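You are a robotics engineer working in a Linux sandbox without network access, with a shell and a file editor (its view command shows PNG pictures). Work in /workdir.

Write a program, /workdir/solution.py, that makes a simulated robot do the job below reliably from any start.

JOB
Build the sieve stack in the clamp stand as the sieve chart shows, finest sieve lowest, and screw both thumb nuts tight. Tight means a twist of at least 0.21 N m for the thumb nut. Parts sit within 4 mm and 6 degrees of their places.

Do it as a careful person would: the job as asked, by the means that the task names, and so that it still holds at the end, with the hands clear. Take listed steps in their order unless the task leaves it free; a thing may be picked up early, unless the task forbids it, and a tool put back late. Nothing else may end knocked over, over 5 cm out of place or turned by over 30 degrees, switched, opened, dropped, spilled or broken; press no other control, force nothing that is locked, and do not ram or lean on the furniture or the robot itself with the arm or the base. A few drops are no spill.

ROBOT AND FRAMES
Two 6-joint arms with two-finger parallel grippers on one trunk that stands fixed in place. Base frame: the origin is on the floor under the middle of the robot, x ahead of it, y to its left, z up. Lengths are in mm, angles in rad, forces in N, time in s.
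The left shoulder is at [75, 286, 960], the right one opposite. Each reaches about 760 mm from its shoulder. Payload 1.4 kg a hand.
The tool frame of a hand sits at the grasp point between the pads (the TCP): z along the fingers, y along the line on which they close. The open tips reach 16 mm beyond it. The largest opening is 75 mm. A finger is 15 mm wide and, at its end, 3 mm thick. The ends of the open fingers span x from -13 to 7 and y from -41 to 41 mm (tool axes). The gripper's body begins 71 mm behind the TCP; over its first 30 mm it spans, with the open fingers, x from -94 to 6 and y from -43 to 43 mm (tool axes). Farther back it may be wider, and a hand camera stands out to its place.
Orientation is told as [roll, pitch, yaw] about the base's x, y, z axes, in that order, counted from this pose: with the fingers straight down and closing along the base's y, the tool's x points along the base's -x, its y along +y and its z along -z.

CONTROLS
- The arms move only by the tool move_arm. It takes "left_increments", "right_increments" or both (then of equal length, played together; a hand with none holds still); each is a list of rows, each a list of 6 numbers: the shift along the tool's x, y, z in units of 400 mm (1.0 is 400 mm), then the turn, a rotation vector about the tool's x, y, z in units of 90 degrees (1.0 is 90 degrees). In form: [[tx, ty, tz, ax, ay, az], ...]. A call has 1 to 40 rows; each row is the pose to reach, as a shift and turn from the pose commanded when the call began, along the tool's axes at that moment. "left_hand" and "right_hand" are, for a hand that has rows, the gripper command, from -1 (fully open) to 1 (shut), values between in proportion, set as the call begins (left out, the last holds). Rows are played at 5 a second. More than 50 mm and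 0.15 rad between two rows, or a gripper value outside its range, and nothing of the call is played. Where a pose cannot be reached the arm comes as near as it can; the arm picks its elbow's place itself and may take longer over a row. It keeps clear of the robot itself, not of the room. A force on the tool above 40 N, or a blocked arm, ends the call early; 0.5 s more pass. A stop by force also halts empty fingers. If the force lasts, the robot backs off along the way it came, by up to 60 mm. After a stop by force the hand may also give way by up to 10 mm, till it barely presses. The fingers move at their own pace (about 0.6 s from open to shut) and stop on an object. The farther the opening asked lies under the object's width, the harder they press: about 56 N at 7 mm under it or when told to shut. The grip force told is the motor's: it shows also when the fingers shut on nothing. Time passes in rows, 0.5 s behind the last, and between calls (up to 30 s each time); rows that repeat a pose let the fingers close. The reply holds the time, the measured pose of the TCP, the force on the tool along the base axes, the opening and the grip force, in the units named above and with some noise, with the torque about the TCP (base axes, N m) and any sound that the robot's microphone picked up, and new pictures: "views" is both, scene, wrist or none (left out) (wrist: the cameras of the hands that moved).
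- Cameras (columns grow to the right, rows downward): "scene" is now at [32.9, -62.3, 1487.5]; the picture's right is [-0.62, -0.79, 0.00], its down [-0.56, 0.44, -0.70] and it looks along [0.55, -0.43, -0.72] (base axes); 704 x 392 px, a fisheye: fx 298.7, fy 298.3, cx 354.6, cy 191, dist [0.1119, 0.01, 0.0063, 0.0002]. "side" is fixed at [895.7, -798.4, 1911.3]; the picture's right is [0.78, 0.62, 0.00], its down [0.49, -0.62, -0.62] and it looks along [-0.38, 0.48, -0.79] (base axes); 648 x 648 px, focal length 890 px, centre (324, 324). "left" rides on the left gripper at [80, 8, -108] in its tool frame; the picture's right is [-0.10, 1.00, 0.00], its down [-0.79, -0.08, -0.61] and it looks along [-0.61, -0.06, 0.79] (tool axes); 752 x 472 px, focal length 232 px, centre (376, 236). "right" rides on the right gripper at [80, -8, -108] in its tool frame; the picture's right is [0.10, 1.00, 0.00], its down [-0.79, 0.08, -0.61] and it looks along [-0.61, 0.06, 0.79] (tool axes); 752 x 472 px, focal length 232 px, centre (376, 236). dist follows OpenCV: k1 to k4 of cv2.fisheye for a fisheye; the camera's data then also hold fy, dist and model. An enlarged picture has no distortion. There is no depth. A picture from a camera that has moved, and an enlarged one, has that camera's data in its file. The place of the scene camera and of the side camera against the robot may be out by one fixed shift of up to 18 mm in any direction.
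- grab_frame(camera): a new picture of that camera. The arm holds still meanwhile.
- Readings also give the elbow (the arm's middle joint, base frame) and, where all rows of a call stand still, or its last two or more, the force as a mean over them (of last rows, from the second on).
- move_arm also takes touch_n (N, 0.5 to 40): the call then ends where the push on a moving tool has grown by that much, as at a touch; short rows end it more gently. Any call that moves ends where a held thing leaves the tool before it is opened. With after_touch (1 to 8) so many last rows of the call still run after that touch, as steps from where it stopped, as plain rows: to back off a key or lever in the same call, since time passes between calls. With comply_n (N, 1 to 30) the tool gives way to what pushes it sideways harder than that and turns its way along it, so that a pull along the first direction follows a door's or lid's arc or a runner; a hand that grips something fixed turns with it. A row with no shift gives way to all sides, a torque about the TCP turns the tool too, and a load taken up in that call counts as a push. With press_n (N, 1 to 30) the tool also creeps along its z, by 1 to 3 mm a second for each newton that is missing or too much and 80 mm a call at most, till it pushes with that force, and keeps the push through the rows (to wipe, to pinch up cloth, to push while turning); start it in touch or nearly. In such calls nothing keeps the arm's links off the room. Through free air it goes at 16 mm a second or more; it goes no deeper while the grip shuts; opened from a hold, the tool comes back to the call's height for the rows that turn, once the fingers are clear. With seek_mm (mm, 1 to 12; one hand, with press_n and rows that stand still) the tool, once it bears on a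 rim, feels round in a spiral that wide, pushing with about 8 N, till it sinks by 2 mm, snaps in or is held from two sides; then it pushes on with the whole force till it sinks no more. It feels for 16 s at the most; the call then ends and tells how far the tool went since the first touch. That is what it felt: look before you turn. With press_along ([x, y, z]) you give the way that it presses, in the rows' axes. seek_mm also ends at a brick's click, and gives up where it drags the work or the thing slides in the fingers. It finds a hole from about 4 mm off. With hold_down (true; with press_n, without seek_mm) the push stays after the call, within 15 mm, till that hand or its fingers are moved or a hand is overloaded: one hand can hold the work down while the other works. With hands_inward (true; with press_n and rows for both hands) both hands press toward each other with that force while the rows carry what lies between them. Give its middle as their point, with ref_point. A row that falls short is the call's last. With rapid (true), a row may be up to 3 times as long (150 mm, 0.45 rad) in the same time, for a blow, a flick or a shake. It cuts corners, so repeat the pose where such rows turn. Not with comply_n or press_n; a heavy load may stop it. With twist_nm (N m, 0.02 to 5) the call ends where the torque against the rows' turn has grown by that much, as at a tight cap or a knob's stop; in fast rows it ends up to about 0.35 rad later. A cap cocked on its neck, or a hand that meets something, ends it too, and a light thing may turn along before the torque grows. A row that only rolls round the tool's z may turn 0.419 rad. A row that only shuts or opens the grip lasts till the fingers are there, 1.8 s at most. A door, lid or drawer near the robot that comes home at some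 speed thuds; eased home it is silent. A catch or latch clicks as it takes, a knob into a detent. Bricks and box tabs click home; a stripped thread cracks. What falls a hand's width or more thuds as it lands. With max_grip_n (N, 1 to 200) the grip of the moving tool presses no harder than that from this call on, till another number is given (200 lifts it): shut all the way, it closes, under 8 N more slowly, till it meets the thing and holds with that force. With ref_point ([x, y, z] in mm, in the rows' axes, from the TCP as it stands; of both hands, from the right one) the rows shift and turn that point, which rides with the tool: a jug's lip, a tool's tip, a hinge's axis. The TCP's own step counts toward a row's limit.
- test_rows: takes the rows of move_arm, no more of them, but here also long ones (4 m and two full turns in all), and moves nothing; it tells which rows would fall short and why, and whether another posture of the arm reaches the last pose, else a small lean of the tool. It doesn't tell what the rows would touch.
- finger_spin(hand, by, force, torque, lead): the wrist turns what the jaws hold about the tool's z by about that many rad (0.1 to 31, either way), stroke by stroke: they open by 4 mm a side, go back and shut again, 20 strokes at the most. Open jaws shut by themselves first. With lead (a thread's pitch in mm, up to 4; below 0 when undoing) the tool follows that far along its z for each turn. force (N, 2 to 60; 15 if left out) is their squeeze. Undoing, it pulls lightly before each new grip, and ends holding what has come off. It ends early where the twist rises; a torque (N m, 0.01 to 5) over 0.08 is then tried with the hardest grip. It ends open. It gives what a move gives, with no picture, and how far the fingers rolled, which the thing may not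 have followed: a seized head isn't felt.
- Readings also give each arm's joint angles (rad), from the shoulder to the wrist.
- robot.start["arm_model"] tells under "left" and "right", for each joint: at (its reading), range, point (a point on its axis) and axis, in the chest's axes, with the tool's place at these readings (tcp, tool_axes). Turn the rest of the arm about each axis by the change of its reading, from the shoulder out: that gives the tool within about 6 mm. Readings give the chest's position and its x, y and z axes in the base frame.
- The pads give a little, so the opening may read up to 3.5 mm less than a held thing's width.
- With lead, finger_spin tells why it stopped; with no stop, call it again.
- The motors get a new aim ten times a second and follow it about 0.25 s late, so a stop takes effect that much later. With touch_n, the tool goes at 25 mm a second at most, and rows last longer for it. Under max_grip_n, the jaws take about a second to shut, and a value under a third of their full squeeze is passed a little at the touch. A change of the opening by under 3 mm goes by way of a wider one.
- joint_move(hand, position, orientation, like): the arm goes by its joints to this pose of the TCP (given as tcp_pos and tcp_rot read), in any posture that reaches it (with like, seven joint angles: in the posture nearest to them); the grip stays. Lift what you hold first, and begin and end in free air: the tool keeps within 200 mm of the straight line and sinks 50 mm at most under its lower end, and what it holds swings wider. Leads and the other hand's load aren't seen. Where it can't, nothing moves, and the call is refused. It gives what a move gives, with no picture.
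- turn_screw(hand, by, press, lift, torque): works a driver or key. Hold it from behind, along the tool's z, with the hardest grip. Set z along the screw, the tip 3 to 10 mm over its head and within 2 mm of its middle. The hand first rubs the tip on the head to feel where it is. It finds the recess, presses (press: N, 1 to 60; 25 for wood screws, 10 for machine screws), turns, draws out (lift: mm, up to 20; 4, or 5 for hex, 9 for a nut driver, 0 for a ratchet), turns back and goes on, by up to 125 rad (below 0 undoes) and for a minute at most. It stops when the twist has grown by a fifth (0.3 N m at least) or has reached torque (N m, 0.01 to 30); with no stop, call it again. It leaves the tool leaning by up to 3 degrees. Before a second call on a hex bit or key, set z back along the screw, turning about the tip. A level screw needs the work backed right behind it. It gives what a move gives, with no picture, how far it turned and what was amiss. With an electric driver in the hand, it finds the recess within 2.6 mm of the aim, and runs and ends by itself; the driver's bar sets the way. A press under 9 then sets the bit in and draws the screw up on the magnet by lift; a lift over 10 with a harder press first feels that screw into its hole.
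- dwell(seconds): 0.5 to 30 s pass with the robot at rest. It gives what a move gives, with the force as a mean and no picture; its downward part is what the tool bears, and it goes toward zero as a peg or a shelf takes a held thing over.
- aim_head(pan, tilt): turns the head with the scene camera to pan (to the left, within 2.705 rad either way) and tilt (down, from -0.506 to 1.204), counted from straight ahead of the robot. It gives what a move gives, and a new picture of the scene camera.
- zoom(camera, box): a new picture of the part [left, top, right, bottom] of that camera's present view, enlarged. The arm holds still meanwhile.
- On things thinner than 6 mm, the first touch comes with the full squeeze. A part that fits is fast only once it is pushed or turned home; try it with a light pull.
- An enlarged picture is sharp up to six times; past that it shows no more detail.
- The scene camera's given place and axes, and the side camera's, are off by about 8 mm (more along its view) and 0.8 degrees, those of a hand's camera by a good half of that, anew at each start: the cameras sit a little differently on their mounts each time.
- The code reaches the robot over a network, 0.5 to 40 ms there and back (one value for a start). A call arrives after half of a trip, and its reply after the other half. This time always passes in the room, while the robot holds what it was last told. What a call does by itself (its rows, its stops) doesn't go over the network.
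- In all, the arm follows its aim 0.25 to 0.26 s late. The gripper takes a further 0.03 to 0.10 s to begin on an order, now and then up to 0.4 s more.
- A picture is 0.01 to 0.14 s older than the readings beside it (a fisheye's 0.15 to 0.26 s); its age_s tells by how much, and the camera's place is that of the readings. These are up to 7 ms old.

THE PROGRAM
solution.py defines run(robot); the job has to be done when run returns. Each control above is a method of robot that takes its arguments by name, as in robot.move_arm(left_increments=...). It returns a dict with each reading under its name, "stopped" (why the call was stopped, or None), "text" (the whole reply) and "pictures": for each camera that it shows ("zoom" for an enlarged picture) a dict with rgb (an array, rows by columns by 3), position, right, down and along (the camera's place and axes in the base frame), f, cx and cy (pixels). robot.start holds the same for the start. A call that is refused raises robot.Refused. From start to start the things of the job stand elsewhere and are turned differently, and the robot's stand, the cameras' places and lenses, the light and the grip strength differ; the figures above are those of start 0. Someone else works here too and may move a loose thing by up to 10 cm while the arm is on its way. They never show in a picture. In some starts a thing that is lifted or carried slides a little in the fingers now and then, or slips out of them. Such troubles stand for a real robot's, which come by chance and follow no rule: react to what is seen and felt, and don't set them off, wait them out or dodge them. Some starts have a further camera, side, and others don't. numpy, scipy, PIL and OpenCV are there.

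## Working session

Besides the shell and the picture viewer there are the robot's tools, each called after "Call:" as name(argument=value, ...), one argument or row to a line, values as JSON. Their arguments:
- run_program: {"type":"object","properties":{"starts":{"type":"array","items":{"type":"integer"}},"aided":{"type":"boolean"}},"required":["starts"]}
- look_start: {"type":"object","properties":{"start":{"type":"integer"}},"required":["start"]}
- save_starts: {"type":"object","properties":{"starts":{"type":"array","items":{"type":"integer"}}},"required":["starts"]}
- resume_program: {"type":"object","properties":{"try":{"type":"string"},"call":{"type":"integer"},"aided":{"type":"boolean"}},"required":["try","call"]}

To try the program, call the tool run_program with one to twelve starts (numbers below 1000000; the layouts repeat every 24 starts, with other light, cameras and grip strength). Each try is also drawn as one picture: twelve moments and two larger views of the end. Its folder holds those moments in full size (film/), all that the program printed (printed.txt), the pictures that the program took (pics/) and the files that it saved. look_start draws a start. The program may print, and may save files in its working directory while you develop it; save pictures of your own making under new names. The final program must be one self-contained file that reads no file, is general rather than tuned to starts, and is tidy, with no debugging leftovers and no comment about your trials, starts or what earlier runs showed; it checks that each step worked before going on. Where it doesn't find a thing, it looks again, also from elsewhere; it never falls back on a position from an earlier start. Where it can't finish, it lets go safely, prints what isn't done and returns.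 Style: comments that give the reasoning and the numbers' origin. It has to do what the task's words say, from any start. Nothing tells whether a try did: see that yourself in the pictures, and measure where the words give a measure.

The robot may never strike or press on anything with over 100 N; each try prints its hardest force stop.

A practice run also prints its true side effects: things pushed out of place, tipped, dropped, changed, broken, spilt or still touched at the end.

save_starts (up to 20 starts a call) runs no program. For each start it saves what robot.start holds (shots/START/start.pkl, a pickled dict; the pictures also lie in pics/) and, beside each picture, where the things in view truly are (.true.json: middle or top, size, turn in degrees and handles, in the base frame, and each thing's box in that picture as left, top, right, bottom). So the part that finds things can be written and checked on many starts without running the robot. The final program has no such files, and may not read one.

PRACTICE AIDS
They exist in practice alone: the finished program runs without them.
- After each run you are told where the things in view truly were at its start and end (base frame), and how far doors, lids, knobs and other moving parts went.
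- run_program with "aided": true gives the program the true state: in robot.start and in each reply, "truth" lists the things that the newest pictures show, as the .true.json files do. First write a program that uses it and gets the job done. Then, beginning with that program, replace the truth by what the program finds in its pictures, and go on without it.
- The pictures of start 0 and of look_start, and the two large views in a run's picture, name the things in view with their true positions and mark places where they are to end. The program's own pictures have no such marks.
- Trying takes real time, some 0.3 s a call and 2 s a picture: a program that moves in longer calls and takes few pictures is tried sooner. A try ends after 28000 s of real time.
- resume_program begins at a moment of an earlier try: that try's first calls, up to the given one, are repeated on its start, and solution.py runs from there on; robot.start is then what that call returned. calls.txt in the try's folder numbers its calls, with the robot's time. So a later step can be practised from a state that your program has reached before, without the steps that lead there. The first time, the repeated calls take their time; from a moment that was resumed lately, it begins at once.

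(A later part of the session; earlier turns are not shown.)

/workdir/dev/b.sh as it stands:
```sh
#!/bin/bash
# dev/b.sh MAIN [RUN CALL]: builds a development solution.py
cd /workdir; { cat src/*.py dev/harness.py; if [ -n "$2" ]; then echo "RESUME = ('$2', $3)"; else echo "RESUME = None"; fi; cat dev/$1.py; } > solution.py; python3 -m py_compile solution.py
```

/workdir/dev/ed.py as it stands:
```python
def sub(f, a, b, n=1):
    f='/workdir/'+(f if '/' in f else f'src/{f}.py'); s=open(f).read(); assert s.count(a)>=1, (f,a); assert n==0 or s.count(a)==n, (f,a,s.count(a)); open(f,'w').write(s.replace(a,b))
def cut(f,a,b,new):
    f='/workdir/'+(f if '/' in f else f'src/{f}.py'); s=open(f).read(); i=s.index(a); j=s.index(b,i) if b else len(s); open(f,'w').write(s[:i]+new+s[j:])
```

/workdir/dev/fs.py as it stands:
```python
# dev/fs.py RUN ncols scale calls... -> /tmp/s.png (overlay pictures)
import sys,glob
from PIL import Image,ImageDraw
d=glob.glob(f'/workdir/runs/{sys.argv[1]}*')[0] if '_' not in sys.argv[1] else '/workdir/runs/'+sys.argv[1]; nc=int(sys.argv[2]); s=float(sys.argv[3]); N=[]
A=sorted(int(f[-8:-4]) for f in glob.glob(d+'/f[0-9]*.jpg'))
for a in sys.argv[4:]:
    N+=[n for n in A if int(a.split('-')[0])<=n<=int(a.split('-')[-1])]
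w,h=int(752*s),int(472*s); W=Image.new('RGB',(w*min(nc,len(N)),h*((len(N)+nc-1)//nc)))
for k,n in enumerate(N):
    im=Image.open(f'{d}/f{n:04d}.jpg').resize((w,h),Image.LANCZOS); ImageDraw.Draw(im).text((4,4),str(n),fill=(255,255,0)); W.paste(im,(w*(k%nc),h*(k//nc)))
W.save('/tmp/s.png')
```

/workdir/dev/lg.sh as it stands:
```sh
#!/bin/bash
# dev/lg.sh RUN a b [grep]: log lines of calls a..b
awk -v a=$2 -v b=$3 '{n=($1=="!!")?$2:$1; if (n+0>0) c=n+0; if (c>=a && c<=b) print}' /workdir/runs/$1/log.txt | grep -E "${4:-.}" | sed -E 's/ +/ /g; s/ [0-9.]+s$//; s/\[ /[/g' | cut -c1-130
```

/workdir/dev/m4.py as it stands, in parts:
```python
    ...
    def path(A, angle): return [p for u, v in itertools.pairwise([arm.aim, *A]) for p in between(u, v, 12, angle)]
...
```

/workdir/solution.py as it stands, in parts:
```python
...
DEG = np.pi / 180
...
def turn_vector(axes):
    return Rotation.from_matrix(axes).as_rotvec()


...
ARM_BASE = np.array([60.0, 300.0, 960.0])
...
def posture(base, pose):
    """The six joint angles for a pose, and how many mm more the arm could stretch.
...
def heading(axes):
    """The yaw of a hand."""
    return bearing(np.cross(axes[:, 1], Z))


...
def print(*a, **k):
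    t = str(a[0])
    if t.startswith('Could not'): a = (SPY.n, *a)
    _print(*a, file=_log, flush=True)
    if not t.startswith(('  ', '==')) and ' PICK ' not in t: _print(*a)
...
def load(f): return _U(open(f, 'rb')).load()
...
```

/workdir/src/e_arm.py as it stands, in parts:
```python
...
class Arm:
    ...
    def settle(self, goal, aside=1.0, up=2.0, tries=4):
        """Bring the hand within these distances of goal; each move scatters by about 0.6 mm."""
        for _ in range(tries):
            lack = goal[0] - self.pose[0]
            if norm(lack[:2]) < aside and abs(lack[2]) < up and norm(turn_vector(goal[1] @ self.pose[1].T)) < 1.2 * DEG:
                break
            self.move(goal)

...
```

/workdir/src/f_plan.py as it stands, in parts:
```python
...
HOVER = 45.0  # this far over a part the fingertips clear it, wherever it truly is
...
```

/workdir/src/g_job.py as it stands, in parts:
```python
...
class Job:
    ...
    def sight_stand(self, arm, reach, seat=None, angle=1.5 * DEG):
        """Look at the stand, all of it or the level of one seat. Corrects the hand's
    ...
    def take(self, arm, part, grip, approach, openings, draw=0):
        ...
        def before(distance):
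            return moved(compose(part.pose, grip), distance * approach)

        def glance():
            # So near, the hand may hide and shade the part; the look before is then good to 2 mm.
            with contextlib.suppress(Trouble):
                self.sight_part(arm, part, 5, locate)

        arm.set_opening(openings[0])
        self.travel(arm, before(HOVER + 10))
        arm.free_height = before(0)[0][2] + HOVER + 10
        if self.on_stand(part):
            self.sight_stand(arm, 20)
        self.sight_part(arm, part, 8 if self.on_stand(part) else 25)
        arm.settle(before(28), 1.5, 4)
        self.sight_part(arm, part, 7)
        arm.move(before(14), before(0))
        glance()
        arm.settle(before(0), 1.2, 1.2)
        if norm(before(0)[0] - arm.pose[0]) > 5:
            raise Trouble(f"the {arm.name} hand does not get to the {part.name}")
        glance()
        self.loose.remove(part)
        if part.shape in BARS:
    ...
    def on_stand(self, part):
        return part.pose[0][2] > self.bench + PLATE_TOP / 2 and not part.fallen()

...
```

View /tmp/s.png

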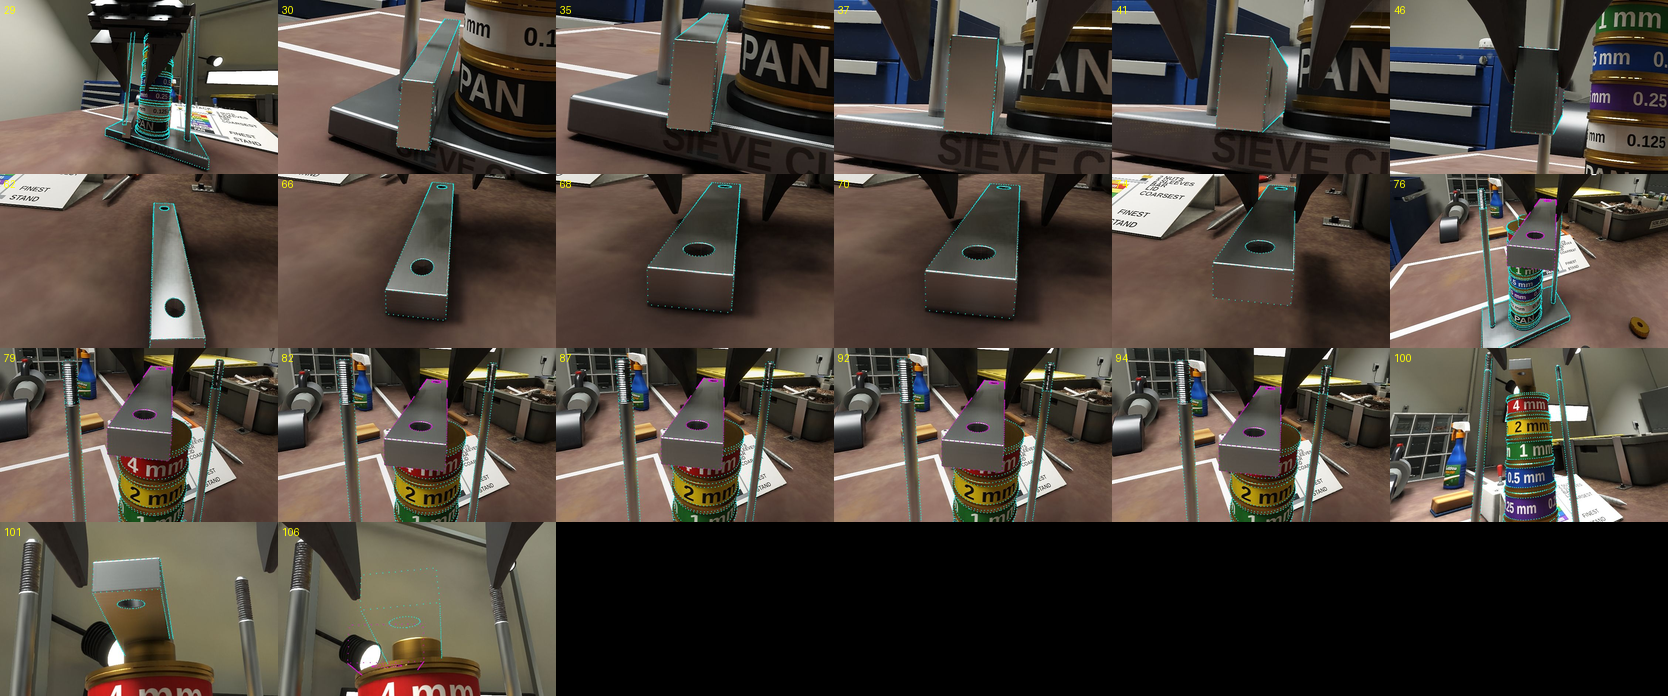

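```bash
cd /workdir && export OMP_NUM_THREADS=1 OPENBLAS_NUM_THREADS=1; cat > /tmp/mv.py <<'E'
import sys,pickle; sys.path.insert(0,'/tmp/new')
from solution import *
np.set_printoptions(precision=1,suppress=True,linewidth=200)
M=pickle.load(open(f'runs/{sys.argv[1]}/moves.pkl','rb'))
for n,a,aim,rd,gap,F,T,x in M:
    if int(sys.argv[2])<=n<=int(sys.argv[3]):
        b=ARM_BASE*(1,1 if a=='left' else -1,1)
        print(n,a[0],rd[0],'aim-rd',aim[0]-rd[0],turn_vector(aim[1]@rd[1].T)/DEG,'hd',round(heading(rd[1])/DEG,1),gap,F,x,np.round(posture(b,rd)[0],2).tolist(),round(posture(b,rd)[1]))
E
python3 /tmp/mv.py 053_start254 93 110; sed -n '/^39[6-9] \|^40[0-9] /p' runs/053_start254/calls.txt | tr '\n' '|'; python3 dev/fs.py 053_start254 2 1 100 101 106 126
```

```text
93 r [ 515.2 -136.6 1002. ] aim-rd [0.7 3.3 4.7] [ 0.3 -1.1  0.7] hd -31.7 23.2 [3.7, 1.9, 0.4] (2, 49.5) [0.48, 0.6, 1.02, 1.14, -0.61, 0.9] 38
95 r [ 518.1 -135.5 1006.2] aim-rd [-2.2  2.2  0.5] [-0.2 -0.4  0.6] hd -31.6 47.8 [1.5, 1.3, 0.1] (1, 0.1) [0.48, 0.6, 1.0, 1.13, -0.61, 0.9] 37
96 r [ 449.1  -96.9 1014.3] aim-rd [-3.1  1.5  2.3] [-0.3 -0.9  0. ] hd -31.8 47.8 [2.6, 2.8, 1.9] (9, 0.0) [0.65, 0.47, 1.17, 1.22, -0.66, 1.09] 54
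97 l [166.6 450.2 995.5] aim-rd [ 0.7 -0.3  4.7] [-0.3  0.   0.5] hd 52.9 47.9 [0.2, 0.8, 0.6] (1, 0.1) [0.96, -0.13, 1.89, 1.42, -0.02, 0.04] 166
98 r [ 168.3 -449.8  996.9] aim-rd [1.2 2.5 1.6] [ 0.7 -0.6  1. ] hd -55.1 47.8 [-1.5, 0.4, -0.7] (22, 0.0) [-0.92, -0.21, 1.94, 1.36, -0.04, 0.04] 175
99 l [393.5 -93.7 987.9] aim-rd [ 8.2 -2.   7.3] [-0.3 -1.2 -0.1] hd -31.3 47.9 [-1.2, 2.6, 1.4] (25, 0.0) [-1.0, 0.28, 2.18, -0.76, 0.45, -0.09] 225
102 l [ 443.1 -110.9  999.4] aim-rd [6.6 1.8 0.6] [ 1.  -0.3 -0.1] hd -33.6 47.9 [-2.7, 1.5, 0.0] (6, 0.1) [-0.91, 0.39, 1.99, -0.72, 0.32, -0.04] 186
103 l [ 444.2 -110.3 1000.6] aim-rd [7.  1.3 9.5] [-0.2 -1.   0.2] hd -33.8 47.9 [-0.8, 0.4, -0.9] (2, 0.0) [-0.91, 0.39, 1.99, -0.72, 0.31, -0.04] 186
104 l [ 447.1 -108.9 1002.9] aim-rd [6.4 4.  3.5] [ 0.6 -0.4  0.9] hd -33.4 47.9 [0.3, -0.3, -1.7] (2, 0.1) [-0.9, 0.39, 1.99, -0.72, 0.32, -0.04] 185
105 l [ 447.2 -108.7 1003.1] aim-rd [7.4 3.  6.9] [-0.  -0.9  0.8] hd -33.4 47.9 [1.0, -1.3, 0.7] (2, 0.0) [-0.9, 0.39, 1.99, -0.72, 0.32, -0.04] 185
107 l [ 444.2 -110.2 1059. ] aim-rd [6.6 4.4 4. ] [ 0.3 -0.1  0.8] hd -33.8 47.9 [-0.5, 0.5, -2.5] (6, 0.1) [-0.91, 0.29, 1.88, -0.51, 0.32, -0.04] 164
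108 l [168.7 450.4 999.4] aim-rd [-2.8  0.7  2.7] [-0.2  0.4  0.1] hd 52.3 47.9 [-1.4, -1.6, -1.3] (27, 0.0) [0.98, -0.15, 1.89, 1.42, -0.05, 0.06] 165
109 r [ 168.5 -449.2  997.9] aim-rd [1.  1.9 1. ] [ 0.8 -0.6  0.7] hd -54.8 47.8 [-0.6, 0.5, -1.5] (2, 0.1) [-0.92, -0.21, 1.93, 1.37, -0.03, 0.03] 174
396 613.6 s move_arm|397 615.9 s move_arm|398 616.8 s move_arm|399 622.0 s move_arm|400 627.6 s move_arm|401 627.6 s zoom|402 628.4 s zoom|403 630.5 s move_arm|404 631.4 s move_arm|405 632.4 s move_arm|406 633.3 s move_arm|407 633.3 s zoom|408 635.8 s move_arm|409 641.7 s move_arm|
```

View /tmp/s.png

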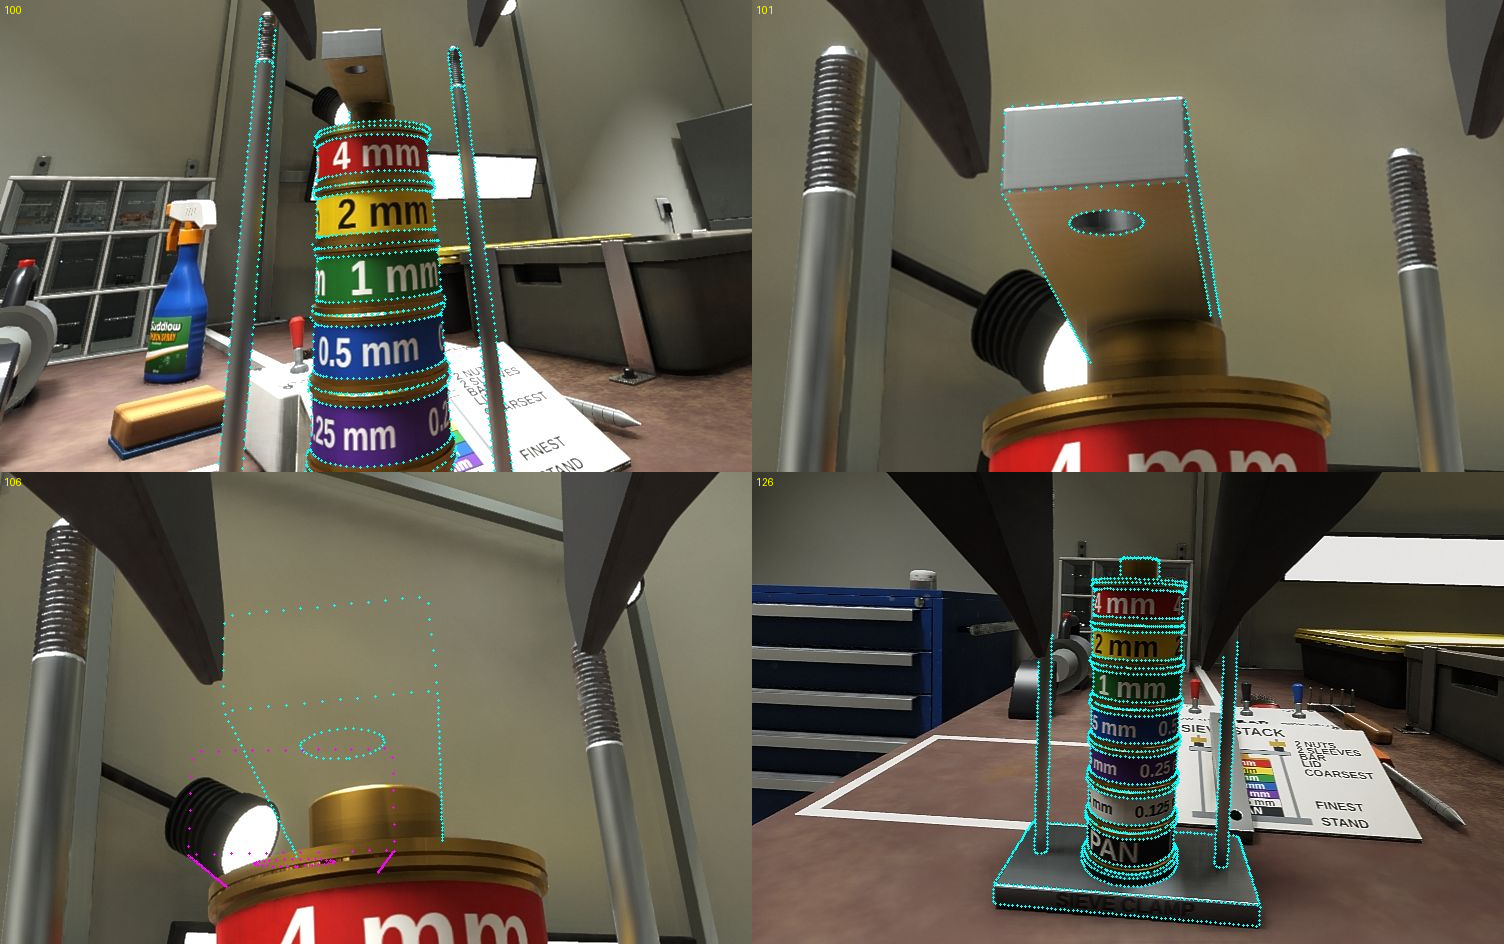

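```bash
cd /workdir && export OMP_NUM_THREADS=1 OPENBLAS_NUM_THREADS=1; python3 - <<'E'
import sys; sys.path.insert(0,'dev')
from ed import *
sub('g_job','''        if self.on_stand(part):
            self.sight_stand(arm, 20)
        self.sight_part''','''        if self.on_stand(part):
            # A touch may push it off, so the hand is lined up while the fingertips are still 15 mm short of it.
            self.sight_stand(arm, 20)
            arm.settle(before(HOVER), 2, 3)
        self.sight_part''')
E
dev/b.sh m11
```

```text
(no output)
```

Call:
resume_program(
  try="051_start254",
  call=301,
  aided=true,
)

```text
start 254: the program ran to its end; ended at 594 s after 69 calls; force stops 0; side effects: none; picture: runs/054_start254/film.png
truly, at the start (base frame, mm): sieve pan middle [532.0, -2.0, 790.0], turned -95.0 degrees; test sieve middle [415.0, 4.0, 790.0], turned -1.0 degrees; test sieve middle [518.0, -492.0, 790.0], turned 66.0 degrees; test sieve middle [542.0, 82.0, 790.0], turned -90.0 degrees; test sieve middle [399.0, -82.0, 790.0], turned 178.0 degrees; test sieve middle [514.0, -274.0, 790.0], turned 7.0 degrees; test sieve middle [456.0, 92.0, 790.0], turned -80.0 degrees; sieve lid middle [417.0, -402.0, 786.0], turned -179.0 degrees; clamp bar middle [359.0, -236.0, 781.0], turned -92.0 degrees; spacer sleeve middle [344.0, -358.0, 783.0], turned 90.0 degrees; spacer sleeve middle [420.0, -204.0, 783.0], turned -84.0 degrees; thumb nut middle [350.0, 1.0, 782.0], turned 127.0 degrees; thumb nut middle [414.0, -320.0, 782.0], turned -49.0 degrees
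truly, at the end (base frame, mm): sieve pan middle [516.0, -140.0, 804.0], turned -113.0 degrees; test sieve middle [517.0, -140.0, 828.0], turned -37.0 degrees; test sieve middle [517.0, -140.0, 852.0], turned 86.0 degrees; test sieve middle [517.0, -140.0, 876.0], turned -132.0 degrees; test sieve middle [517.0, -141.0, 900.0], turned 143.0 degrees; test sieve middle [516.0, -140.0, 924.0], turned 11.0 degrees; test sieve middle [516.0, -140.0, 948.0], turned -114.0 degrees; sieve lid middle [516.0, -140.0, 968.0], turned -148.0 degrees; clamp bar middle [392.0, -129.0, 787.0], turned -158.0 degrees; spacer sleeve middle [344.0, -358.0, 783.0], turned 90.0 degrees; spacer sleeve middle [420.0, -204.0, 783.0], turned -84.0 degrees; thumb nut middle [350.0, 1.0, 782.0], turned 127.0 degrees; thumb nut middle [414.0, -320.0, 782.0], turned -49.0 degrees; clamp stand middle [515.0, -140.0, 898.0], turned -90.0 degrees; sieve chart middle [640.0, -265.0, 803.0], turned -90.0 degrees; low spot switch middle [780.0, -199.0, 840.0], turned to 18.0 degrees (shut -18.0, open 18.0)
truly, parts that move: low spot switch turns from -18 (shut) to 18 (open) degrees: 18 at the start, 18 to 18 on the way, 18 at the end
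2 Could not fit the bar: dropped.
26 FETCH EDGEWISE [534.9 -93.6 812.7] 0 right 30 [-64.   0.  11.] [ 7.9  2.7 -5.4] to [ 523.3 -498.5  798.7] [0.  6.7 7.4] ([535.0, -91.0, 801.0], 90)
45 Could not fit the bar: the right arm falls short.
 in run
    main(load(f'/workdir/runs/{RESUME[0]}/state{RESUME[1]:04d}.pkl') if RESUME else None)
    ~~~~^^^^^^^^^^^^^^^^^^^^^^^^^^^^^^^^^^^^^^^^^^^^^^^^^^^^^^^^^^^^^^^^^^^^^^^^^^^^^^^^^
  File "solution.py", line 2273, in main
    print(attempt(job, 'fit the bar', step), SPY.n)
          ~~~~~~~^^^^^^^^^^^^^^^^^^^^^^^^^^
  File "solution.py", line 2104, in attempt
    job.survey()
    ~~~~~~~~~~^^
  File "solution.py", line 2201, in g
    r = f(s, *a, **k)
  File "solution.py", line 1368, in survey
    self.look_where_left(arm)
    ~~~~~~~~~~~~~~~~~~~~^^^^^
  File "solution.py", line 1407, in look_where_left
    if self.sight_on_stand(arm, part):
       ~~~~~~~~~~~~~~~~~~~^^^^^^^^^^^
  File "solution.py", line 1540, in sight_on_stand
    for up in np.arange(0, ENGAGED[part.shape], 10):
                           ~~~~~~~^^^^^^^^^^^^
KeyError: <<run_path>.Shape object at 0x7f843bde6c40>

calls 69 t 584.1 wall 174 {'grab_frame': (2, 1), 'move_arm': (33, 65), 'aim_head': (2, 3), 'zoom': (32, 34)}
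```

```bash
cd /workdir && dev/lg.sh 054_start254 92 125 | head -30; python3 dev/fs.py 054_start254 6 0.37 $(ls runs/054_start254/f0*.jpg | sed 's/.*f0*//; s/.jpg//' | awk '$1>92' | head -18)
```

```text
Traceback (most recent call last):
    fh = fp.fileno()
         ^^^^^^^^^
AttributeError: '_idat' object has no attribute 'fileno'

During handling of the above exception, another exception occurred:

Traceback (most recent call last):
  File "/workdir/dev/fs.py", line 11, in <module>
    W.save('/tmp/s.png')
    ~~~~~~^^^^^^^^^^^^^^
ValueError: cannot write empty image
```

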